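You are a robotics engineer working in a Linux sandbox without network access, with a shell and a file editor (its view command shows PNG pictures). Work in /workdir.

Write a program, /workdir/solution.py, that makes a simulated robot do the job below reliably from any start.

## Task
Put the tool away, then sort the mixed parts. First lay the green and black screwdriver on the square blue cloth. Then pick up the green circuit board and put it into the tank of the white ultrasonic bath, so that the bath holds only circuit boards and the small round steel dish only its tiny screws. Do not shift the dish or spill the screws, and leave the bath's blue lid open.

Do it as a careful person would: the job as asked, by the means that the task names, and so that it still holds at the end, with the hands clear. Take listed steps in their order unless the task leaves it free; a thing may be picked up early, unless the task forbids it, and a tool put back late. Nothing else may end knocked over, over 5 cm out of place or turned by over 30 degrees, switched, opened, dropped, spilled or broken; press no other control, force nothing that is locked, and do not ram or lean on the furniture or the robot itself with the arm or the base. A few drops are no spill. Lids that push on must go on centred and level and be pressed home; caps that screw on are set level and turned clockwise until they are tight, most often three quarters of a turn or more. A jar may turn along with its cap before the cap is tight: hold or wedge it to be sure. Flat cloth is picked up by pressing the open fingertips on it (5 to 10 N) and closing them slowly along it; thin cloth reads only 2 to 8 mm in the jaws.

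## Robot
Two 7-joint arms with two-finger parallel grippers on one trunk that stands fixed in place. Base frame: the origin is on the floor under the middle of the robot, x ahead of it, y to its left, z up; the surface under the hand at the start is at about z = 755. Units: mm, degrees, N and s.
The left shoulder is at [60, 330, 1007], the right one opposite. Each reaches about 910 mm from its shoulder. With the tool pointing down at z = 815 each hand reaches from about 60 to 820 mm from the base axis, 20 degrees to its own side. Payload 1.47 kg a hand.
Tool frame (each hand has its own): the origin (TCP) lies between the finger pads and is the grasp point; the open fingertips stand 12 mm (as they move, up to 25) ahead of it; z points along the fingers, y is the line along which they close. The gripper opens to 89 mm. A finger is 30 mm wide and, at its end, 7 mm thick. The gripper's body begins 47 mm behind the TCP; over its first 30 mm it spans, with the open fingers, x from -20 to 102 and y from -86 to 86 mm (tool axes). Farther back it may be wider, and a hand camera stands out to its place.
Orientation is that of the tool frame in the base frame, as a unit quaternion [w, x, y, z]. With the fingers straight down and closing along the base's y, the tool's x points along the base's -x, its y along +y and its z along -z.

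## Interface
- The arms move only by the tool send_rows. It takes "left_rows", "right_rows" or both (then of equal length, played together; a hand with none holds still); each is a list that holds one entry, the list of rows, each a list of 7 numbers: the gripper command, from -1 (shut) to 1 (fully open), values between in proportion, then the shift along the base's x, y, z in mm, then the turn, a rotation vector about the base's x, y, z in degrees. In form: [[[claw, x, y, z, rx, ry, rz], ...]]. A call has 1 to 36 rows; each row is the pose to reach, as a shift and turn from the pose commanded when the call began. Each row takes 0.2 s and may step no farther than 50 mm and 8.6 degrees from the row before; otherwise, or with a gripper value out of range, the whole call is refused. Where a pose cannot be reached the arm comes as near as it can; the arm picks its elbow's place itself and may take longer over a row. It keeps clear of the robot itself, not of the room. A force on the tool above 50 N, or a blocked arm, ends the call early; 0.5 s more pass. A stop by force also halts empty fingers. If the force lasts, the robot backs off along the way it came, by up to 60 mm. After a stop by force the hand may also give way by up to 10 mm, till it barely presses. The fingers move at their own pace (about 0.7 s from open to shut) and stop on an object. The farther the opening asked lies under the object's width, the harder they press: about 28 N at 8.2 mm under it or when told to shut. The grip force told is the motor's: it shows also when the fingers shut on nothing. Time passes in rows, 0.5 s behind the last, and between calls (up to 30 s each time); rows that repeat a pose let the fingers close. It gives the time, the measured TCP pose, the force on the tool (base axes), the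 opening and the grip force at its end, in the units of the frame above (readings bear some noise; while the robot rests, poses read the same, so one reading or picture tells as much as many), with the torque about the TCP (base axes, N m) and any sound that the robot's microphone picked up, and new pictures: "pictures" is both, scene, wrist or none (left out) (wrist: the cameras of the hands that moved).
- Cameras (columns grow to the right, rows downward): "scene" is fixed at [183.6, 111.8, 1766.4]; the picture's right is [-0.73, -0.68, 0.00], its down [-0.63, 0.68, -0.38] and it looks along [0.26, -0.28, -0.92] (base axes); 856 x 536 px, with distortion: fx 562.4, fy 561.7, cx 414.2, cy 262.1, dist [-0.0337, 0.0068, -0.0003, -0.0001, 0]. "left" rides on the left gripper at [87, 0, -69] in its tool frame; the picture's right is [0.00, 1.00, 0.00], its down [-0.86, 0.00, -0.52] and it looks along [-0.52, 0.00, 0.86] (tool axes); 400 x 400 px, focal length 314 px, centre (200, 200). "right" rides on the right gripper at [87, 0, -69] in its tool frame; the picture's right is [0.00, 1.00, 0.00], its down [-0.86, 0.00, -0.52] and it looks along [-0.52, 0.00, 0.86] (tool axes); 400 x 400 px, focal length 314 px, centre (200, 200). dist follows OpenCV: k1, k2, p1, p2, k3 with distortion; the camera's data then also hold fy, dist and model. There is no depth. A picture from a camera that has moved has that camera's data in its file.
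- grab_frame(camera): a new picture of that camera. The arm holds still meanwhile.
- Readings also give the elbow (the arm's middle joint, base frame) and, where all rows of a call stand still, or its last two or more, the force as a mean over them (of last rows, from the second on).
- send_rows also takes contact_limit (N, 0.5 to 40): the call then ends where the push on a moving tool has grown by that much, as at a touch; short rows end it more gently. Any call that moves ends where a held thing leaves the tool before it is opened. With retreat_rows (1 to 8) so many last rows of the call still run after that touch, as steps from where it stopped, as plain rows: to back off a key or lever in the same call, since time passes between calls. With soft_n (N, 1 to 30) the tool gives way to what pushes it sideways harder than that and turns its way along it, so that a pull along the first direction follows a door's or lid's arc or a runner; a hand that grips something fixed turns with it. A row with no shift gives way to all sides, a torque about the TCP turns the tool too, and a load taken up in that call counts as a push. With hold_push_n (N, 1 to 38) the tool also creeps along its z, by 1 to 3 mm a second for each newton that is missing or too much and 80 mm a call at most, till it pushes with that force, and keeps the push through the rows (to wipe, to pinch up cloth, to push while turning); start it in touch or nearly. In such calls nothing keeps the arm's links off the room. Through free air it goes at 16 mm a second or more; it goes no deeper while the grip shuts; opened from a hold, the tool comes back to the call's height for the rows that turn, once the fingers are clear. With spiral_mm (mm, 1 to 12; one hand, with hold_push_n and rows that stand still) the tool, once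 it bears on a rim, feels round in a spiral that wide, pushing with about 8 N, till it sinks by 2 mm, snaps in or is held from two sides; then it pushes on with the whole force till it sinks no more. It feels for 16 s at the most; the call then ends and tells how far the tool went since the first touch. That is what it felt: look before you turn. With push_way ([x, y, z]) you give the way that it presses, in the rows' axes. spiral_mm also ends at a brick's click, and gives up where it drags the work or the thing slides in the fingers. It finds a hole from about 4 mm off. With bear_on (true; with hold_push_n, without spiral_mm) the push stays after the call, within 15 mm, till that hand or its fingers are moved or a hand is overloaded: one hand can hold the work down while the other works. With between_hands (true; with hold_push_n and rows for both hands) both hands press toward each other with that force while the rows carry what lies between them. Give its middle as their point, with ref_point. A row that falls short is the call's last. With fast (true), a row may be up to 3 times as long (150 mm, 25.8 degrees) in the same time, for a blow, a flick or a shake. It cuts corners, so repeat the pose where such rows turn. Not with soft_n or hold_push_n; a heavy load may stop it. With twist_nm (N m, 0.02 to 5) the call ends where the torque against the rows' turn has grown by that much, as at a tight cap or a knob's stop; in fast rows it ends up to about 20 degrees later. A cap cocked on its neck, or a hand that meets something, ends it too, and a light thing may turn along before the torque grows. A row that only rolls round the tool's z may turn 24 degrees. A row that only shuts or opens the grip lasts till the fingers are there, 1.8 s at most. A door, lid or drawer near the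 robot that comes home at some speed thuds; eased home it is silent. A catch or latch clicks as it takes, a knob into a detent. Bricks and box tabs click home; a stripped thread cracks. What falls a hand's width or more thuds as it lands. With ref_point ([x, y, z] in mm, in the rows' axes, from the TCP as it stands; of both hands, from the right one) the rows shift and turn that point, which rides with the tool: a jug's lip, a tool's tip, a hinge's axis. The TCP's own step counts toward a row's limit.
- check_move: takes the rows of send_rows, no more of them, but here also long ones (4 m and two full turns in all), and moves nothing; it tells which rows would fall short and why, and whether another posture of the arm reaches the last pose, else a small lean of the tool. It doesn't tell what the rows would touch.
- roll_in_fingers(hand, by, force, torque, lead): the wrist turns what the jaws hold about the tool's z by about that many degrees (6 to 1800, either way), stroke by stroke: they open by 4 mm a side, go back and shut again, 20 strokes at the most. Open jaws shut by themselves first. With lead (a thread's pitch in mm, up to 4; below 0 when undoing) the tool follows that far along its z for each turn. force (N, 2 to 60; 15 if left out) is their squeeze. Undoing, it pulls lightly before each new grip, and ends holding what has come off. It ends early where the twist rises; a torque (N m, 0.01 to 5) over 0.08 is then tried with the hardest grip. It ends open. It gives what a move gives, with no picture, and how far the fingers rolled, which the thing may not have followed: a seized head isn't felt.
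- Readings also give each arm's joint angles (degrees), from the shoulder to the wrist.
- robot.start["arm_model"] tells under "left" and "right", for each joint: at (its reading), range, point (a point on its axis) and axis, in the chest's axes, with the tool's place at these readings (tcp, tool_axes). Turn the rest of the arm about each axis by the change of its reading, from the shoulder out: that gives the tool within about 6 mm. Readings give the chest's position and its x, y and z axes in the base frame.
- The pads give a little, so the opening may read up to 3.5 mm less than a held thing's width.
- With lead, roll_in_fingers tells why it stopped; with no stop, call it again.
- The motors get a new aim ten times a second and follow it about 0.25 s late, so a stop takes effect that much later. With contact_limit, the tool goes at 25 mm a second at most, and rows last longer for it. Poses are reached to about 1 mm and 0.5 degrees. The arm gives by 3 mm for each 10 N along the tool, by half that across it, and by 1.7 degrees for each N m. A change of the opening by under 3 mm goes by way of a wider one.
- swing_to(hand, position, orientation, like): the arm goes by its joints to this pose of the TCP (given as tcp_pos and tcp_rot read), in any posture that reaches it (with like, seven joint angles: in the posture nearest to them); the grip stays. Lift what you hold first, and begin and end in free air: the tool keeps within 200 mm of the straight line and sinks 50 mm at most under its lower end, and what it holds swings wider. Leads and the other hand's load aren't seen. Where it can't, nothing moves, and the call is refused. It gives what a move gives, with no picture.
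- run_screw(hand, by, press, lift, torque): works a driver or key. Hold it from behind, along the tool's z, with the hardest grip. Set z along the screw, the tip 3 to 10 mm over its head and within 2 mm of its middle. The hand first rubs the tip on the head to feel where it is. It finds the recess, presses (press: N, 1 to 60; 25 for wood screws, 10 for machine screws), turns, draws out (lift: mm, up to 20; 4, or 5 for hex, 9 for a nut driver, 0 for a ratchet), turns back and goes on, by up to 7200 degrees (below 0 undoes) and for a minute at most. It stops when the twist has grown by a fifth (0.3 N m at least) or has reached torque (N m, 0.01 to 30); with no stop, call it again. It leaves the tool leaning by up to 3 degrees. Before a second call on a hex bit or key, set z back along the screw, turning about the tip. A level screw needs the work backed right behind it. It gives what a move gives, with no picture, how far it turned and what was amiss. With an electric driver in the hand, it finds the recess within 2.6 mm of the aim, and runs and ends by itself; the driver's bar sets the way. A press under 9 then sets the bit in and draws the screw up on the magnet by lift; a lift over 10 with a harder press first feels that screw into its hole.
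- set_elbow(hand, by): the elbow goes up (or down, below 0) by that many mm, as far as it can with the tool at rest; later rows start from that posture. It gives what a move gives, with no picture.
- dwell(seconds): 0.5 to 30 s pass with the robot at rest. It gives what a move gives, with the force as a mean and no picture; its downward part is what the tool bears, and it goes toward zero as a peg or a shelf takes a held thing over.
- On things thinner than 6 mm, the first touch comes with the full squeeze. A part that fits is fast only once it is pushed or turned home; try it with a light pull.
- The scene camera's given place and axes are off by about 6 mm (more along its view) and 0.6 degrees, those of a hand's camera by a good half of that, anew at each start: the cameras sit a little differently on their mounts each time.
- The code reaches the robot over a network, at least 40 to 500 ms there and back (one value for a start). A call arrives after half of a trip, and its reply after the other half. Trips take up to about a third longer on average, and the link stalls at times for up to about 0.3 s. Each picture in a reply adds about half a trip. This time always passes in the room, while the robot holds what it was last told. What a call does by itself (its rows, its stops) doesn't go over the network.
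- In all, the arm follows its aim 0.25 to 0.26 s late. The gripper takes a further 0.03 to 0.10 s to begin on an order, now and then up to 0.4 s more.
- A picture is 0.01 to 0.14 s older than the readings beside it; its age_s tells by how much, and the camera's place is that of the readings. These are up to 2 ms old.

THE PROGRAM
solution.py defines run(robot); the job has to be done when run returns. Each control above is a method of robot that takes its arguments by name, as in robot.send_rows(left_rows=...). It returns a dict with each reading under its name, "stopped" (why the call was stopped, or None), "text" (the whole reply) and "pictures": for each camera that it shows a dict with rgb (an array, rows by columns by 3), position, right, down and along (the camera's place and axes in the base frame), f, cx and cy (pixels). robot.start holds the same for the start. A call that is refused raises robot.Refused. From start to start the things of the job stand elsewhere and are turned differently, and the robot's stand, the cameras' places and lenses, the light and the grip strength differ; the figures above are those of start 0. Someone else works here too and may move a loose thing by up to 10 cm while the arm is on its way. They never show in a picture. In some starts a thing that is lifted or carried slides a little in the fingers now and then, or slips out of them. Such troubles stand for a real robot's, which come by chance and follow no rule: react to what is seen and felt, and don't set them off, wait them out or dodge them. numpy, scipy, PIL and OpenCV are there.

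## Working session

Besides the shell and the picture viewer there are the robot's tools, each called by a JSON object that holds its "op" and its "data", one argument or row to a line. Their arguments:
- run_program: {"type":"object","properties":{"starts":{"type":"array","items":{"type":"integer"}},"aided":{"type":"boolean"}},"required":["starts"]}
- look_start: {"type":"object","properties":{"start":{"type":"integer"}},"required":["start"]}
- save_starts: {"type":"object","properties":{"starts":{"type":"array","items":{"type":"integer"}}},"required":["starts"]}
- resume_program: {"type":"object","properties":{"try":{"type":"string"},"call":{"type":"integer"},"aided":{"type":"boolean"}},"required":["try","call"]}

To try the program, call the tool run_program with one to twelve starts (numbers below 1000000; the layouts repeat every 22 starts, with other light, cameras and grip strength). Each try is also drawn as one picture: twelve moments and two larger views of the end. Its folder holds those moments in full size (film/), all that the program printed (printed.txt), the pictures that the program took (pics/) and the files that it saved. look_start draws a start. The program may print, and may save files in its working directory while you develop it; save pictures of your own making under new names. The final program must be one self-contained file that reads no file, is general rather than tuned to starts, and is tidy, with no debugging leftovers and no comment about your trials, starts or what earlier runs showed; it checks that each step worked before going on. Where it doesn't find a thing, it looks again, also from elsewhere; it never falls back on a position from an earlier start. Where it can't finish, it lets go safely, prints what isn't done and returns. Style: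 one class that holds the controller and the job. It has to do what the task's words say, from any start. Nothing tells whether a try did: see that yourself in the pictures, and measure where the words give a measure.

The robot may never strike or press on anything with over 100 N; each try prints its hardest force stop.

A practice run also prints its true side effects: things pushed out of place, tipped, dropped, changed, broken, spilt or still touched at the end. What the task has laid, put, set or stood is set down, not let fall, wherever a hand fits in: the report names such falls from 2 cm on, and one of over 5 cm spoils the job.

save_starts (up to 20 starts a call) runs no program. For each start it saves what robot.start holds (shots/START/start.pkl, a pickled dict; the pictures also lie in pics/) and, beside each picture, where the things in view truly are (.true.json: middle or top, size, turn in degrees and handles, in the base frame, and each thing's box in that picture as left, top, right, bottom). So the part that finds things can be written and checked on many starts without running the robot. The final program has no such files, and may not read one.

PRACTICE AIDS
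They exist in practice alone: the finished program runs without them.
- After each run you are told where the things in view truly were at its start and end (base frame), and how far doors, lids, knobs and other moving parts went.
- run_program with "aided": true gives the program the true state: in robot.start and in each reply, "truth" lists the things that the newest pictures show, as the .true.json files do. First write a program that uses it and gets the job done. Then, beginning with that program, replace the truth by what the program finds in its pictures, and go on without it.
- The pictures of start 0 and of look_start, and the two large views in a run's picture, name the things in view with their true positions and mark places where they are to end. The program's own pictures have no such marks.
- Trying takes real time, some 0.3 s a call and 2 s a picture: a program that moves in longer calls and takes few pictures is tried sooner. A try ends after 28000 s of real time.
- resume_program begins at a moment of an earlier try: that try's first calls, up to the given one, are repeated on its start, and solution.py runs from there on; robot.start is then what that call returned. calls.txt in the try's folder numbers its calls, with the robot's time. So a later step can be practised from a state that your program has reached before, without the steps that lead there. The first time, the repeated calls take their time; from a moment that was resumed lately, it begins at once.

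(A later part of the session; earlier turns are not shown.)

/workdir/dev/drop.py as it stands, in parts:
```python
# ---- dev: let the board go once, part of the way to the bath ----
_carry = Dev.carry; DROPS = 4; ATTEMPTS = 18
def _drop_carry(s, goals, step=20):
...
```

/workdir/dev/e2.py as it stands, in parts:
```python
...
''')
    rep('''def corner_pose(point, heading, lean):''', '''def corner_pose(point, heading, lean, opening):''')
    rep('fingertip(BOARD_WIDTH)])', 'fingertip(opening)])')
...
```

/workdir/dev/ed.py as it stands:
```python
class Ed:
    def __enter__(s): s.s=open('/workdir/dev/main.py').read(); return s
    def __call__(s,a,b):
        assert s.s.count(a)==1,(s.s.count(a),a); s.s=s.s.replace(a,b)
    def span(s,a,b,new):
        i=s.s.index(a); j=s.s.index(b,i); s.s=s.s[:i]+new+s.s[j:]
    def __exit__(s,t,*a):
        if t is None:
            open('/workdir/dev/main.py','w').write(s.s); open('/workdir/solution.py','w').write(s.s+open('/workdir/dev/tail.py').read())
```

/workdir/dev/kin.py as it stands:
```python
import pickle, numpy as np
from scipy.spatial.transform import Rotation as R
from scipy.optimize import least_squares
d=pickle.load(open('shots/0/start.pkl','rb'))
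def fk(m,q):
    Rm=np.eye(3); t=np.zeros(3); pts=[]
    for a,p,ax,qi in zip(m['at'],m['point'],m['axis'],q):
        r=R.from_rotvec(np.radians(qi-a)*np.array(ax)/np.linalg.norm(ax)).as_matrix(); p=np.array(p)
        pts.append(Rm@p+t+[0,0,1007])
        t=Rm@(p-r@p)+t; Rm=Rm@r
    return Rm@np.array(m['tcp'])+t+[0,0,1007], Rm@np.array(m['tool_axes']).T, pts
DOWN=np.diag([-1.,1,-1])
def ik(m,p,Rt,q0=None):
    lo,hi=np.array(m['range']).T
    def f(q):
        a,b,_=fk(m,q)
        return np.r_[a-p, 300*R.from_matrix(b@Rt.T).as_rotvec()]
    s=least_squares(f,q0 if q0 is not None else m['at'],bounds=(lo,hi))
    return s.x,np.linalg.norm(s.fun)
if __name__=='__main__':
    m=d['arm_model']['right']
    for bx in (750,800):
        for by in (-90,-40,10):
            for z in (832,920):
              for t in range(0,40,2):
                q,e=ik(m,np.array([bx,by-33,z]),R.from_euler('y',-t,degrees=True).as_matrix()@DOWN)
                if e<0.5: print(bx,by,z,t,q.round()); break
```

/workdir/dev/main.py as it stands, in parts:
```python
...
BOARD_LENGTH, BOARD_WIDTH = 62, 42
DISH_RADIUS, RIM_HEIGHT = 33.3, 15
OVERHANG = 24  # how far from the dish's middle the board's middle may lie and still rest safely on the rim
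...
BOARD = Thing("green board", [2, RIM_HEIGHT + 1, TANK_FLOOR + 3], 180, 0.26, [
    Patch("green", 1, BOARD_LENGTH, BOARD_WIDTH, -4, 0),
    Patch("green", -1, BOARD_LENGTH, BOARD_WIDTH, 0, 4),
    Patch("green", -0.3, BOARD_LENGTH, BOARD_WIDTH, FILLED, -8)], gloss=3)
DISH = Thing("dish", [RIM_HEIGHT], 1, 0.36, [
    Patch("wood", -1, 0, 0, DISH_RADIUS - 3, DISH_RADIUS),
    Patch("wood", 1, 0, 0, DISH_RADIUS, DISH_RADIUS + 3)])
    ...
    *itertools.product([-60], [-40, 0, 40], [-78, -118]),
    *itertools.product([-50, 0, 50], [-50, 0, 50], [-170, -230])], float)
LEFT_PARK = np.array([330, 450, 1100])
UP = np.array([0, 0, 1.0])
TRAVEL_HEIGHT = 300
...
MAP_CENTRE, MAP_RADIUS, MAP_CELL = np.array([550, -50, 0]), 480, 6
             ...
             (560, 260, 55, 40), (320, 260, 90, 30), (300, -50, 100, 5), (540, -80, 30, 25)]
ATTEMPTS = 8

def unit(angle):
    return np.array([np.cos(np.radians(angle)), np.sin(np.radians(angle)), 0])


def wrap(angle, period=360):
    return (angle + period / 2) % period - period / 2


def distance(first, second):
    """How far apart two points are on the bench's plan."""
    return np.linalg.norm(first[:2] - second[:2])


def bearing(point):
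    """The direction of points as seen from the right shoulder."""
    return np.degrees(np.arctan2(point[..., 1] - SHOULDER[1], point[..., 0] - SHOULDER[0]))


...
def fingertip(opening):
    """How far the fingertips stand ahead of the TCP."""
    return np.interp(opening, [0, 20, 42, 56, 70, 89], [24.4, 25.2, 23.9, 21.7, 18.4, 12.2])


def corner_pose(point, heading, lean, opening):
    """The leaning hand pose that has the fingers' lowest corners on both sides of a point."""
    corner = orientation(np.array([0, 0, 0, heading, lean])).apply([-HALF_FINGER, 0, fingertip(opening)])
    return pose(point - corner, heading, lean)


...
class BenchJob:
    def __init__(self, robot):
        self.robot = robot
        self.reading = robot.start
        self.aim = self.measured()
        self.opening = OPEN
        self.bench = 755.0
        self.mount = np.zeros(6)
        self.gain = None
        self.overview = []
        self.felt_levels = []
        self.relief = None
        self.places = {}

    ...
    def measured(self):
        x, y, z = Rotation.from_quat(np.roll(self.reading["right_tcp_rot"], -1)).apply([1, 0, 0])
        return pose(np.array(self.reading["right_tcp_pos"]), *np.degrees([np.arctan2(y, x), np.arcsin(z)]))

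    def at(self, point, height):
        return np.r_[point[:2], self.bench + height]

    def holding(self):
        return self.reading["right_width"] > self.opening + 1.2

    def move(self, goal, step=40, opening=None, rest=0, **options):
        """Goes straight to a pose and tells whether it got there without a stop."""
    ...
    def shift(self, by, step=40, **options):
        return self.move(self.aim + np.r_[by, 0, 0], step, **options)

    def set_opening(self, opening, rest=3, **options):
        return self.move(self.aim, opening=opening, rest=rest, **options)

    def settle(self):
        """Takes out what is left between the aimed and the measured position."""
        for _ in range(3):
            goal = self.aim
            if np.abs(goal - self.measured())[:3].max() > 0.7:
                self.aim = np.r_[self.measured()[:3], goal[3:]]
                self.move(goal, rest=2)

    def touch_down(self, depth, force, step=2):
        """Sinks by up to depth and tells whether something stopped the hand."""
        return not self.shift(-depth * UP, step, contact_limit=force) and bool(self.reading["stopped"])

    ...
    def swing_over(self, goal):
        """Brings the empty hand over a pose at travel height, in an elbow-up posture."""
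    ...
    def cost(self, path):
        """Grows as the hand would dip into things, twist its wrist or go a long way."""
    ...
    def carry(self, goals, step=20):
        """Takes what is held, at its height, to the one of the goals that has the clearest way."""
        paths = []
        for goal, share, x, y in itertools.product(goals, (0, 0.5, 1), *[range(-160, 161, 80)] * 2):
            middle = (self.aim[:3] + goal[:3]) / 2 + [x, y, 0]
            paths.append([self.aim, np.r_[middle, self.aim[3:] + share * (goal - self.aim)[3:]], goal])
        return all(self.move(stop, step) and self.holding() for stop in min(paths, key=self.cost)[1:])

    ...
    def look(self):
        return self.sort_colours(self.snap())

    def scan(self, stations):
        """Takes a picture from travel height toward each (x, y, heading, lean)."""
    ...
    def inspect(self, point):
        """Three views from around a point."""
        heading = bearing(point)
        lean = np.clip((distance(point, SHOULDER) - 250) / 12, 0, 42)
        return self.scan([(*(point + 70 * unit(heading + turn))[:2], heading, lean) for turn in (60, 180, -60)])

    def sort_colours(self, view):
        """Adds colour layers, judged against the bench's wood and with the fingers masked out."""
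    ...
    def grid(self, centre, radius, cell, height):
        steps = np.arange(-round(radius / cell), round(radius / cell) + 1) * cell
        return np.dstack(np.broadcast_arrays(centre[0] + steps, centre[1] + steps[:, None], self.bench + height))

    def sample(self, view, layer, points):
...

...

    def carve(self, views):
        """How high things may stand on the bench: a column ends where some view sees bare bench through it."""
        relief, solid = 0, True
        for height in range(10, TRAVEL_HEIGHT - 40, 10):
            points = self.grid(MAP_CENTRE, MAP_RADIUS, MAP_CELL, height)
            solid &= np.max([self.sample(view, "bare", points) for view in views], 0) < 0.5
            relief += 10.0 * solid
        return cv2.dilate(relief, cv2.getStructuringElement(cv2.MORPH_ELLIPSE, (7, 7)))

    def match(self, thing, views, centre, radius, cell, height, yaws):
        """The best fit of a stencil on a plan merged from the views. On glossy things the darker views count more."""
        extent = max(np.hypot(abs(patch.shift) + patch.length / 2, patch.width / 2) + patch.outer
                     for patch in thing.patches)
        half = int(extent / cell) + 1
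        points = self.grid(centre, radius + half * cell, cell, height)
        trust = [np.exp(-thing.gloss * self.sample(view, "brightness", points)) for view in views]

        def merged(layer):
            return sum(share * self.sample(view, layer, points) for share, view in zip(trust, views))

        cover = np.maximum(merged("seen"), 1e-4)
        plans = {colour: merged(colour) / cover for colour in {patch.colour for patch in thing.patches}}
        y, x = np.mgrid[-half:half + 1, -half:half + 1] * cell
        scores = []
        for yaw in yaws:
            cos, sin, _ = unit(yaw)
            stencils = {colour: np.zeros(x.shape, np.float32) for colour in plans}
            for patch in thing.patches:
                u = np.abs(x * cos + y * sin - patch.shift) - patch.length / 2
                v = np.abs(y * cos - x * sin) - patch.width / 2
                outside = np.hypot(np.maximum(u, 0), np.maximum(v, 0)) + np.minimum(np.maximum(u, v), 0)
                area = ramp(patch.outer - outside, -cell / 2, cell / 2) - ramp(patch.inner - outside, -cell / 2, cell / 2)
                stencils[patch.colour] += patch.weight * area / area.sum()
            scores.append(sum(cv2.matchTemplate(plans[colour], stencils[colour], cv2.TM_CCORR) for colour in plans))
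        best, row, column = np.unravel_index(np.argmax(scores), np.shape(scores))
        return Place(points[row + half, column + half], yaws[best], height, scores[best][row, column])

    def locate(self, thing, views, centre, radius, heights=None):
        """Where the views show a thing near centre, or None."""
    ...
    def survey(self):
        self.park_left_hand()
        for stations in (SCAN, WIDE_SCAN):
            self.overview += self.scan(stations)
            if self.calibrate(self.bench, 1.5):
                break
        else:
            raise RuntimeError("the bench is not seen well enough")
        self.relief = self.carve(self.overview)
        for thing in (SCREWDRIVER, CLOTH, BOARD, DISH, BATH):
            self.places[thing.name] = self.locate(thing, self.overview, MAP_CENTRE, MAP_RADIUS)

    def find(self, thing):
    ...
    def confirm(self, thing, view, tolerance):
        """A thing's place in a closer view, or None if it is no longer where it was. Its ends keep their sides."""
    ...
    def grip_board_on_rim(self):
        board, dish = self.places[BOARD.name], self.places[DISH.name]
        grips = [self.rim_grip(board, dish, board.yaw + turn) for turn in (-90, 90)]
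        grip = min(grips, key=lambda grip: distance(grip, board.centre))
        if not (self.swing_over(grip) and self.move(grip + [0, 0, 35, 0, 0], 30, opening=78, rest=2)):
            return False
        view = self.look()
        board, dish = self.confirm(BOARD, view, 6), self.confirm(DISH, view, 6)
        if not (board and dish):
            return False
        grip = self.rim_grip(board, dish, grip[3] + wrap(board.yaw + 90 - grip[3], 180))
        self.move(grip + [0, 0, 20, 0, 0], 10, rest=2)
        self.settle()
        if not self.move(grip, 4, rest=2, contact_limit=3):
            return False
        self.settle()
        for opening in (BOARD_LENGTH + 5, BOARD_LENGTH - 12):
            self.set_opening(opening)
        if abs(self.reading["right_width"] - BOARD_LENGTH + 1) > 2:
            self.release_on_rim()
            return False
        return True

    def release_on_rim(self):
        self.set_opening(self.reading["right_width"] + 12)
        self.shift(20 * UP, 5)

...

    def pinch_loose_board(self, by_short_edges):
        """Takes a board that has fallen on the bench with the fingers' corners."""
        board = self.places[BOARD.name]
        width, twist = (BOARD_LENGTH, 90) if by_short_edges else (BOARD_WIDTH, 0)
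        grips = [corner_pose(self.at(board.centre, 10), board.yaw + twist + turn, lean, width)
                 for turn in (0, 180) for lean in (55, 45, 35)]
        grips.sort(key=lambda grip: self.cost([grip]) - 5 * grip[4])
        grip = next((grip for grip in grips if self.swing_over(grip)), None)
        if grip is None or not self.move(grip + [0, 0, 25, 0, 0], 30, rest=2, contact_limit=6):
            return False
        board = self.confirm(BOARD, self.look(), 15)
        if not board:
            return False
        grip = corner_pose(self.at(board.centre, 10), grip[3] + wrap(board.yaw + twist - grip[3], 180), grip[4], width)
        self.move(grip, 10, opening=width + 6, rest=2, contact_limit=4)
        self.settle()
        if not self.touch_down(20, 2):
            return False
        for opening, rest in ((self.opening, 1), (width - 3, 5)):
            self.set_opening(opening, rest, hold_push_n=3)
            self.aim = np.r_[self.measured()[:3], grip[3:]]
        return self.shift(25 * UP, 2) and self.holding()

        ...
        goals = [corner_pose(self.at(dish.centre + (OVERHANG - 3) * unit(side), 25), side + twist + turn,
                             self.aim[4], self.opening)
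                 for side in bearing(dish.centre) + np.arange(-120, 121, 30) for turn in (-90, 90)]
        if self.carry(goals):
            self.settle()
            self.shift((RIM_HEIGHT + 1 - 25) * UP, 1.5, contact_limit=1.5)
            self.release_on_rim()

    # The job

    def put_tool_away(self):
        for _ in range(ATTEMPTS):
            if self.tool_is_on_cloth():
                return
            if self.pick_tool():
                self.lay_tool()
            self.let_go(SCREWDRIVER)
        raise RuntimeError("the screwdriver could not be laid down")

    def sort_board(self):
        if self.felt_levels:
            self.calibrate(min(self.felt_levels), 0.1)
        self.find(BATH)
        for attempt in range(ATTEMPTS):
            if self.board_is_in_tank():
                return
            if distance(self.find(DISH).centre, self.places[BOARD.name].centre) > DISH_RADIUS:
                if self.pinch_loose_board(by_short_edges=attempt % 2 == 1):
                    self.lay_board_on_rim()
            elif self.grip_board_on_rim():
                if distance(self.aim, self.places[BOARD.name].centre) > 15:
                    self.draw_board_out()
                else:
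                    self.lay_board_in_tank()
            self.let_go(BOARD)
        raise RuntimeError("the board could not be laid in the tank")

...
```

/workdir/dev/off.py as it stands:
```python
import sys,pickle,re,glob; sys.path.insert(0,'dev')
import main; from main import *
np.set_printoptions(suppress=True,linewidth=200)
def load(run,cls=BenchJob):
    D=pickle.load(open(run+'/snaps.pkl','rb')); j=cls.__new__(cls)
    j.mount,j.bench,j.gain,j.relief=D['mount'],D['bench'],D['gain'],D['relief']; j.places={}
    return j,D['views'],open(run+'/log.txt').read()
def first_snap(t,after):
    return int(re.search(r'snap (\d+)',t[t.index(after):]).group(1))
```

```bash
cd /workdir/dev; cat > e3.py <<'EOF'
from ed import Ed
with Ed() as rep:
    rep('''        board, dish = self.confirm(BOARD, view, 6), self.confirm(DISH, view, 6)
        if not (board and dish):
''', '''        board, dish = self.confirm(BOARD, view, 6), self.confirm(DISH, view, 3) or dish
        if not board:
''')
    rep('''[-50, 0, 50], [-170, -230])], float)''', '''[-50, 0, 50], [-170]),
    *itertools.product([-50, 30, 110], [-120, -60, 0, 60, 120], [-250])], float)''')
    rep('return self.reading["right_width"] > self.opening + 1.2', 'return self.reading["right_finger_force"] > 1 and self.reading["right_width"] > 3')
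    rep('ATTEMPTS = 8', 'ATTEMPTS = 12')
    rep('''        return self.scan([(*(point + 70 * unit(heading + turn))[:2], heading, lean) for turn in (60, 180, -60)])
''', '''        views = self.scan([(*(point + 70 * unit(heading + turn))[:2], heading, lean) for turn in (60, 180, -60)])
        self.carve(views)
        return views
''')
    rep.span('    def carve(self', '    def match(self', '''    def carve(self, views):
        """Lowers the relief, which is how high things may stand: a column ends where bare bench is seen through it."""
        relief, solid = 0, True
        for height in range(10, TRAVEL_HEIGHT - 40, 10):
            points = self.grid(MAP_CENTRE, MAP_RADIUS, MAP_CELL, height)
            for view in views:
                solid &= self.sample(view, "bare", points) < 0.5
            relief += 10.0 * solid
        if views:
            margin = cv2.getStructuringElement(cv2.MORPH_ELLIPSE, (7, 7))
            self.relief = np.minimum(self.relief, cv2.dilate(relief, margin))

''')
    rep('self.relief = None', 'self.relief = np.inf')
    rep('''        self.relief = self.carve(self.overview)
''', '''        self.carve(self.overview)
        front_edge = np.argmax((self.relief == 0).mean(0) > 0.3)
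        self.relief[:, :front_edge] = 0
''')
    rep('''def corner_pose(point, heading, lean, opening):''', '''def corner_pose(point, heading, lean):''')
    rep('fingertip(opening)])', 'fingertip(BOARD_LENGTH)])')
    rep('''has the fingers' lowest corners on both sides of a point.''', '''has the fingers' lowest corners a board's length apart, on both sides of a point.''')
    rep.span('    def pinch_loose_board', '    # The job', '''    def pinch_loose_board(self):
        """Takes a board that has fallen on the bench lightly with the fingers' corners; a firm grip would squeeze it out."""
        board, dish = self.places[BOARD.name], self.places[DISH.name]
        grips = [corner_pose(self.at(board.centre, 10), board.yaw + turn, lean)
                 for turn in (-90, 90) for lean in (55, 45, 35)]
        grip = min(grips, key=lambda grip: self.cost([grip]) - 5 * grip[4])
        if not (self.swing_over(grip) and self.move(grip + [0, 0, 25, 0, 0], 30, rest=2, contact_limit=6)):
            return False
        board = self.confirm(BOARD, self.look(), 15)
        if not board:
            return False
        grip = corner_pose(self.at(board.centre, 10), grip[3] + wrap(board.yaw + 90 - grip[3], 180), grip[4])
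        self.move(grip, 10, opening=BOARD_LENGTH + 6, rest=2, contact_limit=4)
        self.settle()
        if not self.touch_down(20, 2):
            return False
        for opening, rest in ((self.opening, 1), (BOARD_LENGTH - 2.5, 5)):
            self.set_opening(opening, rest, hold_push_n=3)
            self.aim = np.r_[self.measured()[:3], grip[3:]]
        away = np.r_[board.centre[:2] - dish.centre[:2], 0] / distance(board.centre, dish.centre)
        return self.shift(28 * UP + 16 * away, 2) and self.holding()

    def lay_board_on_rim(self):
        """Lays the pinched board on the dish, where it can be gripped firmly enough for the way to the tank."""
        dish = self.places[DISH.name]
        goals = [corner_pose(self.at(dish.centre + (OVERHANG - 3) * unit(side), 28), side + turn, self.aim[4])
                 for side in bearing(dish.centre) + np.arange(-120, 121, 30) for turn in (0, 180)]
        if self.carry(goals, 12):
            self.settle()
            self.shift((RIM_HEIGHT + 1 - 28) * UP, 1.5, contact_limit=1.5)
            self.release_on_rim()

''')
    rep('for attempt in range(ATTEMPTS):', 'for _ in range(ATTEMPTS):')
    rep('self.pinch_loose_board(by_short_edges=attempt % 2 == 1)', 'self.pinch_loose_board()')
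EOF
python3 e3.py; cd ..; cat > dev/t12.py <<'EOF'
from off import *
ims=[]
for run in sorted(glob.glob('runs/024_*'))+sorted(glob.glob('runs/019_*')):
    j,V,t=load(run); j.relief=np.inf
    j.carve([j.sort_colours(v) for v in V[:7]]); f=np.argmax((j.relief==0).mean(0)>0.3); j.relief[:,:f]=0
    n=first_snap(t,'> grip_board_on_rim' if '> grip_board_on_rim' in t else '> pick_board_from_rim')
    bx,by=map(float,re.search(r'match bath \d+ \[ *(\S+) +(\S+)',t).groups())
    P=j.grid(MAP_CENTRE,MAP_RADIUS,MAP_CELL,0)
    def st():
        b=j.relief[np.linalg.norm(P[...,:2]-[bx-155,by-195],axis=2)<33]; d=j.relief[np.linalg.norm(P[...,:2]-[bx-320,by+120],axis=2)<33]
        te=j.relief[(np.abs(P[...,:2]-[bx-180,by+190])<[45,60]).all(2)]; ba=j.relief[(np.abs(P[...,:2]-[bx,by])<[65,90]).all(2)]
        return 'bottle %d dish %d tester %d bath %d'%(b.min(),d.max(),te.min(),ba.min())
    a=st(); hi=[v for v in V[7:n] if v['position'][2]>j.bench+290]
    for k in range(0,len(hi),3): j.carve([j.sort_colours(v) for v in hi[k:k+3]])
    print(run[5:],'front',70+6*f,a,'->',st())
    ims.append(cv2.resize(cv2.applyColorMap(np.uint8(j.relief.T[::-1,::-1]),cv2.COLORMAP_TURBO),None,fx=2,fy=2,interpolation=0))
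cv2.imwrite('dev/m1.png',np.hstack(ims[:4]))
EOF
python3 dev/t12.py
```

```text
024_start44 front 262 bottle 230 dish 60 tester 110 bath 200 -> bottle 210 dish 60 tester 70 bath 170
024_start50 front 310 bottle 190 dish 150 tester 70 bath 170 -> bottle 190 dish 130 tester 50 bath 170
024_start53 front 262 bottle 200 dish 250 tester 60 bath 180 -> bottle 190 dish 130 tester 50 bath 180
024_start56 front 310 bottle 210 dish 70 tester 90 bath 180 -> bottle 200 dish 70 tester 40 bath 170
019_start105 front 268 bottle 230 dish 60 tester 80 bath 250 -> bottle 220 dish 60 tester 70 bath 180
019_start106 front 262 bottle 200 dish 60 tester 50 bath 190 -> bottle 200 dish 60 tester 50 bath 180
019_start107 front 262 bottle 180 dish 60 tester 60 bath 140 -> bottle 180 dish 60 tester 50 bath 140
019_start108 front 310 bottle 190 dish 130 tester 80 bath 170 -> bottle 160 dish 120 tester 50 bath 170
019_start109 front 262 bottle 200 dish 50 tester 80 bath 250 -> bottle 10 dish 50 tester 70 bath 160
019_start110 front 262 bottle 230 dish 60 tester 80 bath 250 -> bottle 210 dish 60 tester 70 bath 170
019_start111 front 310 bottle 200 dish 70 tester 90 bath 180 -> bottle 200 dish 70 tester 50 bath 160
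019_start112 front 310 bottle 190 dish 140 tester 80 bath 160 -> bottle 180 dish 120 tester 40 bath 140
019_start113 front 310 bottle 190 dish 70 tester 110 bath 250 -> bottle 190 dish 70 tester 70 bath 160
019_start114 front 310 bottle 190 dish 70 tester 110 bath 190 -> bottle 190 dish 70 tester 60 bath 160
```

View /workdir/dev/m1.png

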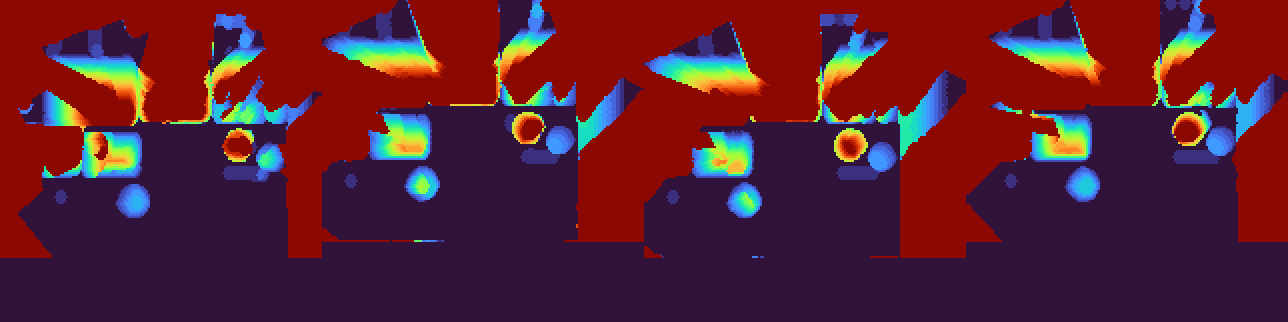

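```bash
cd /workdir/dev; cat > e4.py <<'EOF'
from ed import Ed
with Ed() as rep:
    rep('''        views = self.scan([(*(point + 70 * unit(heading + turn))[:2], heading, lean) for turn in (60, 180, -60)])
        self.carve(views)
        return views
''','''        return self.scan([(*(point + 70 * unit(heading + turn))[:2], heading, lean) for turn in (60, 180, -60)])
''')
    rep.span('    def carve(self', '    def match(self', '''    def carve(self, views):
        """How high things may stand on the bench: a column ends where some view sees bare bench through it."""
        relief, solid = 0, True
        for height in range(10, TRAVEL_HEIGHT - 40, 10):
            points = self.grid(MAP_CENTRE, MAP_RADIUS, MAP_CELL, height)
            solid &= np.max([self.sample(view, "bare", points) for view in views], 0) < 0.5
            relief += 10.0 * solid
        front_edge = np.argmax((relief == 0).mean(0) > 0.3)
        relief[:, :front_edge + 2] = 0
        if dish := self.places[DISH.name]:
            in_dish = np.linalg.norm((points - dish.centre)[..., :2], axis=2) < DISH_RADIUS + 15
            relief[in_dish] = np.minimum(relief[in_dish], RIM_HEIGHT + 5)
        return cv2.dilate(relief, cv2.getStructuringElement(cv2.MORPH_ELLIPSE, (7, 7)))

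''')
    rep('self.relief = np.inf', 'self.relief = None')
    rep('''        self.carve(self.overview)
        front_edge = np.argmax((self.relief == 0).mean(0) > 0.3)
        self.relief[:, :front_edge] = 0
''', '')
    rep('''self.locate(thing, self.overview, MAP_CENTRE, MAP_RADIUS)

''', '''self.locate(thing, self.overview, MAP_CENTRE, MAP_RADIUS)
        self.relief = self.carve(self.overview)

''')
EOF
python3 e4.py; cd ..; cat > dev/t12.py <<'EOF'
from off import *
ims=[]
for run in sorted(glob.glob('runs/024_*')):
    j,V,t=load(run); W=[j.sort_colours(v) for v in V[:7]]
    j.places['dish']=j.locate(DISH,W,MAP_CENTRE,MAP_RADIUS); j.relief=j.carve(W); dish=j.places['dish']
    print(run[5:],dish.centre.round(),round(float(dish.score),2))
    for x,y,yaw in re.findall(r"'green c', \[(\S+), (\S+), 7[56]\d.0\], (\S+), \S+?\)\]\n *\S+ +match dish 3.*\n *\S+ +> pinch",t)[:6]:
        c=np.array([float(x),float(y),0]); yaw=float(yaw)
        G=[corner_pose(j.at(c,10),yaw+turn,lean) for turn in (-90,90) for lean in (55,45,35)]
        g=min(G,key=lambda g:j.cost([g])-5*g[4])
        print('  ',c[:2],[(int(q[3]),[int(j.cost([r])) for r in G[k:k+3]]) for k,q in ((0,G[0]),(3,G[3]))],'->',g[3:].round())
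    ims.append(cv2.resize(cv2.applyColorMap(np.uint8(j.relief.T[::-1,::-1]),cv2.COLORMAP_TURBO),None,fx=2,fy=2,interpolation=0))
cv2.imwrite('dev/m1.png',np.hstack(ims[:4]))
EOF
python3 dev/t12.py; cat dev/main.py dev/tail.py dev/drop.py > solution.py
```

```text
024_start44 [428.  30. 770.] 0.5
   [387.  -3.] [(39, [0, 0, 0]), (220, [4399, 4370, 4054])] -> [40. 55.]
   [384.  -5.] [(40, [0, 0, 0]), (221, [4585, 4531, 4217])] -> [41. 55.]
   [502. -84.] [(153, [728, 501, 167]), (-26, [5, 5, 5])] -> [-27.  55.]
   [473. -44.] [(-48, [8, 8, 8]), (132, [398, 227, 48])] -> [-48.  55.]
   [461. -29.] [(-57, [9, 9, 9]), (123, [170, 82, 47])] -> [-57.  55.]
024_start50 [481. 129. 770.] 0.56
   [401.  18.] [(6, [4, 3, 3]), (186, [127, 77, 14])] -> [ 6. 55.]
   [486. -98.] [(-44, [7, 7, 7]), (136, [701, 339, 103])] -> [-44.  55.]
   [493.  54.] [(122, [115, 8, 8]), (-58, [123, 9, 9])] -> [122.  45.]
   [489.  79.] [(113, [7, 6, 6]), (-67, [356, 87, 12])] -> [113.  55.]
   [491.  73.] [(110, [6, 6, 6]), (-70, [355, 11, 11])] -> [110.  55.]
   [495.  82.] [(108, [6, 6, 6]), (-72, [513, 113, 32])] -> [108.  55.]
024_start53 [430. 129. 770.] 0.53
   [508.  65.] [(22, [1, 31, 39]), (202, [2826, 1974, 1495])] -> [22. 55.]
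   [508.  65.] [(22, [1, 31, 39]), (202, [2826, 1974, 1495])] -> [22. 55.]
   [450.  78.] [(101, [5, 15, 43]), (-79, [831, 499, 121])] -> [101.  55.]
   [450.  78.] [(101, [5, 15, 43]), (-79, [831, 499, 121])] -> [101.  55.]
   [464.  45.] [(126, [267, 81, 46]), (-54, [123, 9, 9])] -> [-54.  45.]
   [509.  -5.] [(164, [1044, 471, 128]), (-16, [5, 5, 5])] -> [-16.  55.]
024_start56 [478.  80. 771.] 0.54
   [402. -26.] [(8, [3, 3, 3]), (188, [270, 161, 14])] -> [ 8. 55.]
   [400.   3.] [(-2, [4, 4, 4]), (177, [175, 86, 51])] -> [-3. 55.]
   [429. -29.] [(-28, [6, 6, 6]), (151, [15, 14, 12])] -> [-28.  55.]
   [561. -87.] [(-142, [3436, 3083, 2704]), (38, [1, 1, 1])] -> [38. 55.]
   [561. -88.] [(-142, [3417, 3065, 2686]), (38, [1, 1, 1])] -> [38. 55.]
   [498. -23.] [(-57, [9, 9, 9]), (122, [122, 82, 8])] -> [-57.  55.]
```

```bash
cd /workdir; python3 - <<'EOF'
import sys,re,numpy as np,glob
sys.path.insert(0,'dev')
from kin import *
m=d['arm_model']['right']; seen=set(); out=[]
for f in sorted(glob.glob('runs/024*/log.txt')):
    for k in re.finditer(r'move \[(.*?)\].* q \[(.*?)\]',open(f).read()):
        p=np.array(k.group(1).split(),float); q=np.array(k.group(2).split(),float)
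        if p[4]<34 or p[2]>830: continue
        rel=p[3]-np.degrees(np.arctan2(p[1]+330,p[0]-60)); key=(round(rel/25),p[4])
        if key in seen: continue
        seen.add(key); tcp,Rt,pts=fk(m,q)
        fa=pts[5]+(pts[3]-pts[5])*0.35
        out.append((int(rel),int(p[4]),q[4:].astype(int).tolist(),(Rt.T@(pts[5]-tcp)).round().astype(int).tolist(),(Rt.T@(fa-tcp)).round().astype(int).tolist(),int(pts[5][2]-755),int(fa[2]-755)))
for o in sorted(out): print(*o)
EOF
```

```text
-118 55 [-23, 90, 140] [58, 49, -247] [143, 134, -222] 237 291
-101 55 [-34, 75, 137] [56, 52, -247] [134, 146, -256] 239 308
-83 55 [-47, 62, 136] [55, 53, -247] [123, 146, -287] 239 319
-72 45 [-71, 65, 140] [58, 49, -247] [128, 141, -289] 274 353
-56 55 [-95, 71, 143] [61, 46, -247] [134, 135, -288] 251 335
-26 45 [-104, 19, 125] [44, 62, -247] [41, 104, -362] 268 347
-20 35 [-68, 5, 86] [-5, 76, -247] [-32, 94, -365] 264 345
-19 55 [-134, 46, 127] [46, 61, -247] [74, 131, -344] 241 319
-4 35 [-38, -23, 42] [-56, 51, -247] [-47, 20, -365] 229 332
-4 45 [18, -38, -10] [-75, -13, -247] [-23, 4, -357] 182 296
6 55 [20, 18, 72] [-23, 72, -247] [-34, 133, -353] 172 225
28 55 [122, 44, -135] [54, -54, -247] [89, -122, -343] 237 321
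37 35 [-84, -53, 37] [-61, 46, -247] [-2, -33, -321] 215 310
51 55 [96, 62, -144] [62, -45, -247] [130, -128, -306] 255 344
61 45 [54, 38, -120] [38, -66, -247] [62, -152, -331] 253 331
62 35 [-101, -69, 44] [-55, 53, -247] [9, -46, -285] 220 288
62 45 [-150, -56, 81] [-12, 75, -247] [-8, -38, -294] 211 247
86 55 [48, 65, -141] [59, -48, -247] [137, -137, -281] 252 334
88 45 [38, 58, -129] [48, -59, -247] [106, -157, -292] 238 313
105 55 [12, 76, -129] [48, -59, -247] [121, -158, -250] 226 289
133 55 [0, 97, -134] [53, -55, -247] [133, -138, -205] 245 287
144 45 [3, 124, -143] [61, -46, -247] [127, -98, -157] 320 305
```

```bash
cd /workdir/dev; python3 - <<'EOF'
from ed import Ed
with Ed() as rep:
    rep('*itertools.product([-50, 30, 110], [-120, -60, 0, 60, 120], [-250])]', '*itertools.product(range(-110, 111, 55), range(-110, 111, 55), [-250])]')
    rep('HAND_OUTLINE = np.array([', 'HAND_OUTLINE = np.array([  # from the fingertips to the wrist, in the tool\'s axes')
EOF
sed -i 's/DROPS = 4; ATTEMPTS = 18/DROPS = 3; ATTEMPTS = 20/' drop.py; cat main.py tail.py drop.py > ../solution.py; python3 -m py_compile ../solution.py
```

```text
(no output)
```

{"op": "run_program", "data": {
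  "starts": [44,50,53,58,61],
  "aided": true
}}

```text
start 44: the program ran to its end; ended at 586 s after 421 calls; force stops 0; side effects: none; picture: runs/027_start44/film.png
truly, at the start (base frame, mm): green precision screwdriver middle [310.0, -201.0, 761.0], turned 60.0 degrees; blue cleaning cloth middle [572.0, -157.0, 756.0]; green circuit board middle [432.0, 35.0, 772.0], turned 141.0 degrees; ultrasonic bath middle [750.0, -90.0, 810.0], turned -90.0 degrees; blue bottle cap middle [595.0, -285.0, 938.0], turned -90.0 degrees; distilled water bottle middle [595.0, -285.0, 849.0], turned -90.0 degrees; yellow mask brush middle [513.0, -319.0, 758.0], turned -92.0 degrees; steel screw dish middle [430.0, 30.0, 763.0], turned 90.0 degrees; solder mask tin middle [560.0, -380.0, 764.0], turned -90.0 degrees; uv start button middle [750.0, -390.0, 895.0], slid to -0.0 (shut 0.0, open 2.0); bath start button middle [682.0, -145.0, 809.0], slid to -0.0 (shut 0.0, open 2.0); test button middle [550.0, 140.0, 775.0], slid to -0.0 (shut 0.0, open 2.0)
truly, at the end (base frame, mm): green precision screwdriver middle [563.0, -160.0, 762.0], turned 132.0 degrees; blue cleaning cloth middle [573.0, -157.0, 756.0]; green circuit board middle [749.0, -88.0, 813.0], turned 91.0 degrees; ultrasonic bath middle [750.0, -90.0, 810.0], turned -90.0 degrees; bath lid middle [835.0, -90.0, 934.0], turned to 105.0 degrees (shut 0.0, open 105.0); bath start button middle [682.0, -145.0, 809.0], slid to -0.0 (shut 0.0, open 2.0); distilled water bottle middle [595.0, -285.0, 849.0], turned -90.0 degrees; uv start button middle [750.0, -390.0, 895.0], slid to -0.0 (shut 0.0, open 2.0); uv curing lamp middle [750.0, -320.0, 825.0], turned -90.0 degrees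; blue circuit board middle [750.0, -55.0, 810.0], turned 90.0 degrees; heat switch middle [672.0, 74.0, 790.0], turned to -12.0 degrees (shut -12.0, open 12.0); yellow mask brush middle [513.0, -319.0, 758.0], turned -92.0 degrees; solder mask tin middle [560.0, -380.0, 764.0], turned -90.0 degrees; ultrasonic bath plug middle [1004.0, -90.0, 870.0], turned -90.0 degrees; uv curing lamp plug middle [1004.0, -320.0, 870.0], turned -90.0 degrees; uv curing lamp cord middle [929.0, -316.0, 774.0]
truly, parts that move: uv start button slides from 0 (shut) to 2 (open) mm: -0 at the start, -0 to -0 on the way, -0 at the end; bath start button slides from 0 (shut) to 2 (open) mm: -0 at the start, -0 to -0 on the way, -0 at the end; test button slides from 0 (shut) to 2 (open) mm: -0 at the start, -0 to -0 on the way, -0 at the end; press lid turns from 0 (shut) to 110 (open) degrees: -4 at the start, -4 to -4 on the way, -4 at the end; bath lid turns from 0 (shut) to 105 (open) degrees: 105 at the start, 105 to 105 on the way, 105 at the end; heat switch turns from -12 (shut) to 12 (open) degrees: -12 at the start, -12 to -12 on the way, -12 at the end; top bench pedestal drawer slides from 0 (shut) to 455 (open) mm: 0 at the start, 0 to 0 on the way, 0 at the end
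Done: the screwdriver lies on the cloth and the green board in the bath.

start 50: the program ran to its end; ended at 358 s after 294 calls; force stops 0; side effects: water bottle/cap is still touched; green driver was dropped, not set down; picture: runs/027_start50/film.png
truly, at the start (base frame, mm): green precision screwdriver middle [400.0, -200.0, 761.0], turned -116.0 degrees; blue cleaning cloth middle [622.0, -57.0, 756.0]; green circuit board middle [482.0, 135.0, 772.0], turned 141.0 degrees; ultrasonic bath middle [800.0, 10.0, 810.0], turned -90.0 degrees; blue bottle cap middle [645.0, -185.0, 938.0], turned -90.0 degrees; distilled water bottle middle [645.0, -185.0, 849.0], turned -90.0 degrees; yellow mask brush middle [563.0, -219.0, 758.0], turned -92.0 degrees; steel screw dish middle [480.0, 130.0, 763.0], turned 90.0 degrees; solder mask tin middle [610.0, -280.0, 764.0], turned -90.0 degrees
truly, at the end (base frame, mm): green precision screwdriver middle [645.0, -108.0, 762.0], turned 22.0 degrees; blue cleaning cloth middle [622.0, -57.0, 756.0]; green circuit board middle [482.0, 135.0, 772.0], turned 141.0 degrees; ultrasonic bath middle [800.0, 10.0, 810.0], turned -90.0 degrees; distilled water bottle middle [655.0, -187.0, 849.0], turned -64.0 degrees; bath start button middle [732.0, -45.0, 809.0], slid to -0.0 (shut 0.0, open 2.0); yellow mask brush middle [563.0, -219.0, 758.0], turned -92.0 degrees; uv curing lamp middle [800.0, -220.0, 825.0], turned -90.0 degrees; blue circuit board middle [800.0, 45.0, 810.0], turned 90.0 degrees; bath lid middle [885.0, 10.0, 934.0], turned to 105.0 degrees (shut 0.0, open 105.0); heat switch middle [722.0, 174.0, 790.0], turned to -12.0 degrees (shut -12.0, open 12.0); steel screw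 dish middle [480.0, 130.0, 763.0], turned 90.0 degrees; battery tester middle [620.0, 200.0, 782.0], turned -90.0 degrees; test button middle [600.0, 240.0, 775.0], slid to -0.0 (shut 0.0, open 2.0); uv curing lamp cord middle [979.0, -216.0, 774.0]; ultrasonic bath cord middle [978.0, 14.0, 774.0]
truly, parts that move: press lid turns from 0 (shut) to 110 (open) degrees: -4 at the start, -4 to -4 on the way, -4 at the end; uv start button slides from 0 (shut) to 2 (open) mm: -0 at the start, -0 to -0 on the way, -0 at the end; bath start button slides from 0 (shut) to 2 (open) mm: -0 at the start, -0 to -0 on the way, -0 at the end; bath lid turns from 0 (shut) to 105 (open) degrees: 105 at the start, 105 to 105 on the way, 105 at the end; heat switch turns from -12 (shut) to 12 (open) degrees: -12 at the start, -12 to -12 on the way, -12 at the end; test button slides from 0 (shut) to 2 (open) mm: -0 at the start, -0 to -0 on the way, -0 at the end; top bench pedestal drawer slides from 0 (shut) to 455 (open) mm: 0 at the start, 0 to 0 on the way, 0 at the end
.reading = self.robot.send_rows(right_rows=[rows.tolist()], **options)
                   ~~~~~~~~~~~~~~~~~~~~^^^^^^^^^^^^^^^^^^^^^^^^^^^^^^^^^^^^^^^
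    return self._answer()
           ~~~~~~~~~~~~^^
Refused: 1.1191011235955055 is not a number from -1 to 1

start 53: the program ran to its end; ended at 619 s after 415 calls; force stops 0; side effects: none; picture: runs/027_start53/film.png
truly, at the start (base frame, mm): green precision screwdriver middle [405.0, -158.0, 761.0], turned -91.0 degrees; blue cleaning cloth middle [572.0, -57.0, 756.0]; green circuit board middle [432.0, 135.0, 772.0], turned 141.0 degrees; ultrasonic bath middle [750.0, 10.0, 810.0], turned -90.0 degrees; blue bottle cap middle [595.0, -185.0, 938.0], turned -90.0 degrees; steel screw dish middle [430.0, 130.0, 763.0], turned 90.0 degrees; test button middle [550.0, 240.0, 775.0], slid to -0.0 (shut 0.0, open 2.0); distilled water bottle middle [595.0, -185.0, 849.0], turned -90.0 degrees; battery tester middle [570.0, 200.0, 782.0], turned -90.0 degrees; yellow mask brush middle [513.0, -219.0, 758.0], turned -92.0 degrees; heat switch middle [672.0, 174.0, 790.0], turned to -12.0 degrees (shut -12.0, open 12.0); solder mask tin middle [560.0, -280.0, 764.0], turned -90.0 degrees
truly, at the end (base frame, mm): green precision screwdriver middle [560.0, -76.0, 762.0], turned -45.0 degrees; blue cleaning cloth middle [561.0, -64.0, 756.0]; green circuit board middle [750.0, 10.0, 813.0], turned 92.0 degrees; ultrasonic bath middle [750.0, 10.0, 810.0], turned -90.0 degrees; bath lid middle [835.0, 10.0, 934.0], turned to 105.0 degrees (shut 0.0, open 105.0); bath start button middle [682.0, -45.0, 809.0], slid to -0.0 (shut 0.0, open 2.0); distilled water bottle middle [595.0, -185.0, 849.0], turned -90.0 degrees; uv curing lamp middle [750.0, -220.0, 825.0], turned -90.0 degrees; blue circuit board middle [750.0, 45.0,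 810.0], turned 90.0 degrees; yellow mask brush middle [513.0, -219.0, 758.0], turned -92.0 degrees; solder mask tin middle [560.0, -280.0, 764.0], turned -90.0 degrees; heat switch middle [672.0, 174.0, 790.0], turned to -12.0 degrees (shut -12.0, open 12.0); ultrasonic bath plug middle [1004.0, 10.0, 870.0], turned -90.0 degrees; uv curing lamp plug middle [1004.0, -220.0, 870.0], turned -90.0 degrees; uv curing lamp cord middle [929.0, -216.0, 774.0]; press lid middle [589.0, 515.0, 790.0], turned to -4.0 degrees (shut 0.0, open 110.0)
truly, parts that move: test button slides from 0 (shut) to 2 (open) mm: -0 at the start, -0 to -0 on the way, -0 at the end; heat switch turns from -12 (shut) to 12 (open) degrees: -12 at the start, -12 to -12 on the way, -12 at the end; press lid turns from 0 (shut) to 110 (open) degrees: -4 at the start, -4 to -4 on the way, -4 at the end; uv start button slides from 0 (shut) to 2 (open) mm: -0 at the start, -0 to -0 on the way, -0 at the end; bath start button slides from 0 (shut) to 2 (open) mm: -0 at the start, -0 to -0 on the way, -0 at the end; bath lid turns from 0 (shut) to 105 (open) degrees: 105 at the start, 105 to 105 on the way, 105 at the end; top bench pedestal drawer slides from 0 (shut) to 455 (open) mm: 0 at the start, 0 to 0 on the way, 0 at the end
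Done: the screwdriver lies on the cloth and the green board in the bath.

start 58: the program ran to its end; ended at 973 s after 510 calls; force stops 0; side effects: none; picture: runs/027_start58/film.png
truly, at the start (base frame, mm): green precision screwdriver middle [430.0, -318.0, 761.0], turned -47.0 degrees; blue cleaning cloth middle [622.0, -107.0, 756.0]; green circuit board middle [482.0, 85.0, 772.0], turned 141.0 degrees; ultrasonic bath middle [800.0, -40.0, 810.0], turned -90.0 degrees; blue bottle cap middle [645.0, -235.0, 938.0], turned -90.0 degrees; distilled water bottle middle [645.0, -235.0, 849.0], turned -90.0 degrees; yellow mask brush middle [563.0, -269.0, 758.0], turned -92.0 degrees; steel screw dish middle [480.0, 80.0, 763.0], turned 90.0 degrees; solder mask tin middle [610.0, -330.0, 764.0], turned -90.0 degrees; test button middle [600.0, 190.0, 775.0], slid to -0.0 (shut 0.0, open 2.0); battery tester middle [620.0, 150.0, 782.0], turned -90.0 degrees; heat switch middle [722.0, 124.0, 790.0], turned to -12.0 degrees (shut -12.0, open 12.0)
truly, at the end (base frame, mm): green precision screwdriver middle [595.0, -124.0, 762.0], turned -71.0 degrees; blue cleaning cloth middle [624.0, -103.0, 756.0]; green circuit board middle [799.0, -39.0, 813.0], turned 93.0 degrees; ultrasonic bath middle [800.0, -40.0, 810.0], turned -90.0 degrees; blue bottle cap middle [645.0, -235.0, 938.0], turned -90.0 degrees; bath lid middle [885.0, -40.0, 934.0], turned to 105.0 degrees (shut 0.0, open 105.0); distilled water bottle middle [645.0, -235.0, 849.0], turned -90.0 degrees; bath start button middle [732.0, -95.0, 809.0], slid to -0.0 (shut 0.0, open 2.0); uv start button middle [800.0, -340.0, 895.0], slid to -0.0 (shut 0.0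, open 2.0); uv curing lamp middle [800.0, -270.0, 825.0], turned -90.0 degrees; blue circuit board middle [800.0, -5.0, 810.0], turned 90.0 degrees; solder mask tin middle [610.0, -330.0, 764.0], turned -90.0 degrees; heat switch middle [722.0, 124.0, 790.0], turned to -12.0 degrees (shut -12.0, open 12.0); ultrasonic bath plug middle [1054.0, -40.0, 870.0], turned -90.0 degrees; uv curing lamp plug middle [1054.0, -270.0, 870.0], turned -90.0 degrees; uv curing lamp cord middle [979.0, -266.0, 774.0]
truly, parts that move: test button slides from 0 (shut) to 2 (open) mm: -0 at the start, -0 to -0 on the way, -0 at the end; heat switch turns from -12 (shut) to 12 (open) degrees: -12 at the start, -12 to -12 on the way, -12 at the end; press lid turns from 0 (shut) to 110 (open) degrees: -4 at the start, -4 to -4 on the way, -4 at the end; uv start button slides from 0 (shut) to 2 (open) mm: -0 at the start, -0 to -0 on the way, -0 at the end; bath start button slides from 0 (shut) to 2 (open) mm: -0 at the start, -0 to -0 on the way, -0 at the end; bath lid turns from 0 (shut) to 105 (open) degrees: 105 at the start, 105 to 105 on the way, 105 at the end; top bench pedestal drawer slides from 0 (shut) to 455 (open) mm: 0 at the start, 0 to 0 on the way, 0 at the end
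Done: the screwdriver lies on the cloth and the green board in the bath.

start 61: the program ran to its end; ended at 792 s after 534 calls; force stops 0; side effects: none; picture: runs/027_start61/film.png
truly, at the start (base frame, mm): green precision screwdriver middle [295.0, -214.0, 761.0], turned -22.0 degrees; blue cleaning cloth middle [572.0, -157.0, 756.0]; green circuit board middle [432.0, 35.0, 772.0], turned 141.0 degrees; ultrasonic bath middle [750.0, -90.0, 810.0], turned -90.0 degrees; steel screw dish middle [430.0, 30.0, 763.0], turned 90.0 degrees; blue bottle cap middle [595.0, -285.0, 938.0], turned -90.0 degrees; test button middle [550.0, 140.0, 775.0], slid to -0.0 (shut 0.0, open 2.0); battery tester middle [570.0, 100.0, 782.0], turned -90.0 degrees; heat switch middle [672.0, 74.0, 790.0], turned to -12.0 degrees (shut -12.0, open 12.0); wireless charging pad middle [580.0, 250.0, 770.0], turned -90.0 degrees; distilled water bottle middle [595.0, -285.0, 849.0], turned -90.0 degrees
truly, at the end (base frame, mm): green precision screwdriver middle [570.0, -154.0, 762.0], turned 134.0 degrees; blue cleaning cloth middle [571.0, -158.0, 756.0]; green circuit board middle [748.0, -90.0, 813.0], turned 93.0 degrees; ultrasonic bath middle [750.0, -90.0, 810.0], turned -90.0 degrees; bath lid middle [835.0, -90.0, 934.0], turned to 105.0 degrees (shut 0.0, open 105.0); bath start button middle [682.0, -145.0, 809.0], slid to -0.0 (shut 0.0, open 2.0); distilled water bottle middle [595.0, -285.0, 849.0], turned -90.0 degrees; uv start button middle [750.0, -390.0, 895.0], slid to -0.0 (shut 0.0, open 2.0); uv curing lamp middle [750.0, -320.0, 825.0], turned -90.0 degrees; blue circuit board middle [750.0, -55.0, 810.0], turned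 90.0 degrees; heat switch middle [672.0, 74.0, 790.0], turned to -12.0 degrees (shut -12.0, open 12.0); yellow mask brush middle [513.0, -319.0, 758.0], turned -92.0 degrees; solder mask tin middle [560.0, -380.0, 764.0], turned -90.0 degrees; ultrasonic bath plug middle [1004.0, -90.0, 870.0], turned -90.0 degrees; uv curing lamp plug middle [1004.0, -320.0, 870.0], turned -90.0 degrees; press lid middle [590.0, 415.0, 790.0], turned to -4.0 degrees (shut 0.0, open 110.0)
truly, parts that move: test button slides from 0 (shut) to 2 (open) mm: -0 at the start, -0 to -0 on the way, -0 at the end; heat switch turns from -12 (shut) to 12 (open) degrees: -12 at the start, -12 to -12 on the way, -12 at the end; press lid turns from 0 (shut) to 110 (open) degrees: -4 at the start, -4 to -4 on the way, -4 at the end; bath start button slides from 0 (shut) to 2 (open) mm: -0 at the start, -0 to -0 on the way, -0 at the end; uv start button slides from 0 (shut) to 2 (open) mm: -0 at the start, -0 to -0 on the way, -0 at the end; bath lid turns from 0 (shut) to 105 (open) degrees: 105 at the start, 105 to 105 on the way, 105 at the end; top bench pedestal drawer slides from 0 (shut) to 455 (open) mm: 0 at the start, 0 to 0 on the way, 0 at the end
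Done: the screwdriver lies on the cloth and the green board in the bath.
```

```bash
cd /workdir; python3 dev/dl.py 027 | cut -c1-420; awk '/> lay_tool/{f=1} f' runs/027_start50/log.txt | grep -v snap | grep -v 'move \[[^]]* 105[0-9] .* ok' | sed -E 's/ +/ /g' | cut -c1-200 | head -42
```

```text
== 027_start44
   
   DROP T- (340,-90,756|92,t0) F+z52,h2,l55,w61.7 Rz60,h14,l55,w73.2 (450,35,772|104,t0) B+
   DROP T- (466,-99,756|95,t0) F+z52,h4,l55,w61.6 Rz60,h14,l55,w73.1 (450,36,772|105,t0) B+
   DROP T- (520,-131,764|105,t16) F+z53,h14,l55,w61.9 Rz60,h44,l55,w73.6 (443,44,772|133,t0) B+ D (448,46,772|132,t0) B+ T+ dish 430.0, 30.0, 763.0 
== 027_start50
    dish 480.0, 130.0, 763.0 
== 027_start53
   
   DROP T- (351,73,756|96,t0) F+z52,h6,l55,w61.7 Rz60,h21,l55,w73.9 (448,137,772|111,t0) B+ D (453,137,772|111,t0) B+
   DROP T- (469,3,756|92,t0) F+z52,h2,l55,w61.3 Rz60,h21,l55,w73.5 (449,137,772|111,t0) B+
   DROP T- (520,-55,765|101,t14) F+z53,h9,l55,w63.0 Rz60,h21,l55,w73.4 (451,137,772|109,t0) B+ T+ dish 430.0, 130.0, 763.0 
== 027_start58
   
   DROP T- (581,-45,764|89,t14) F-z53,h-1,l55,w60.1 (591,-42,764|100,t15) F-z54,h10,l55,w59.9 (593,-44,763|97,t13) F+z53,h6,l55,w61.9 Rz60,h14,l55,w73.9 (501,84,772|105,t0) B+
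   DROP T- (526,-51,756|89,t0) F+z52,h-1,l55,w61.6 Rz60,h14,l55,w73.2 (501,86,772|104,t0) B+
   DROP T- (463,-24,756|94,t0) F+z52,h4,l55,w61.7 Rz60,h14,l55,w74.1 (497,85,772|104,t0) B+ D (504,85,772|104,t0) B+ T+ dish 480.0, 80.0, 763.0 
== 027_start61
   
   DROP T- (346,-81,756|94,t0) F+z52,h4,l55,w61.2 Rz60,h14,l55,w73.6 (448,35,772|104,t0) B+ D (454,35,772|104,t0) B+
   DROP T- (357,-37,756|103,t0) F+z52,h13,l55,w61.4 Rz60,h14,l55,w72.8 (450,36,772|105,t0) B+
   DROP T- (348,-130,756|104,t0) F+z52,h14,l55,w61.7 Rz52,h29,l55,w59.9 (365,-98,756|111,t0) F+z52,h21,l55,w61.4 Rz52,h33,l55,w59.2 (398,-29,756|124,t0) F+z52,h34,l55,w61.6 Rz60,h44,l55,w73.4 (444,41,772|134,t0) B+ D (450,46,772|134,t0) B+ T+ dish 430.0, 30.0, 763.0 
```

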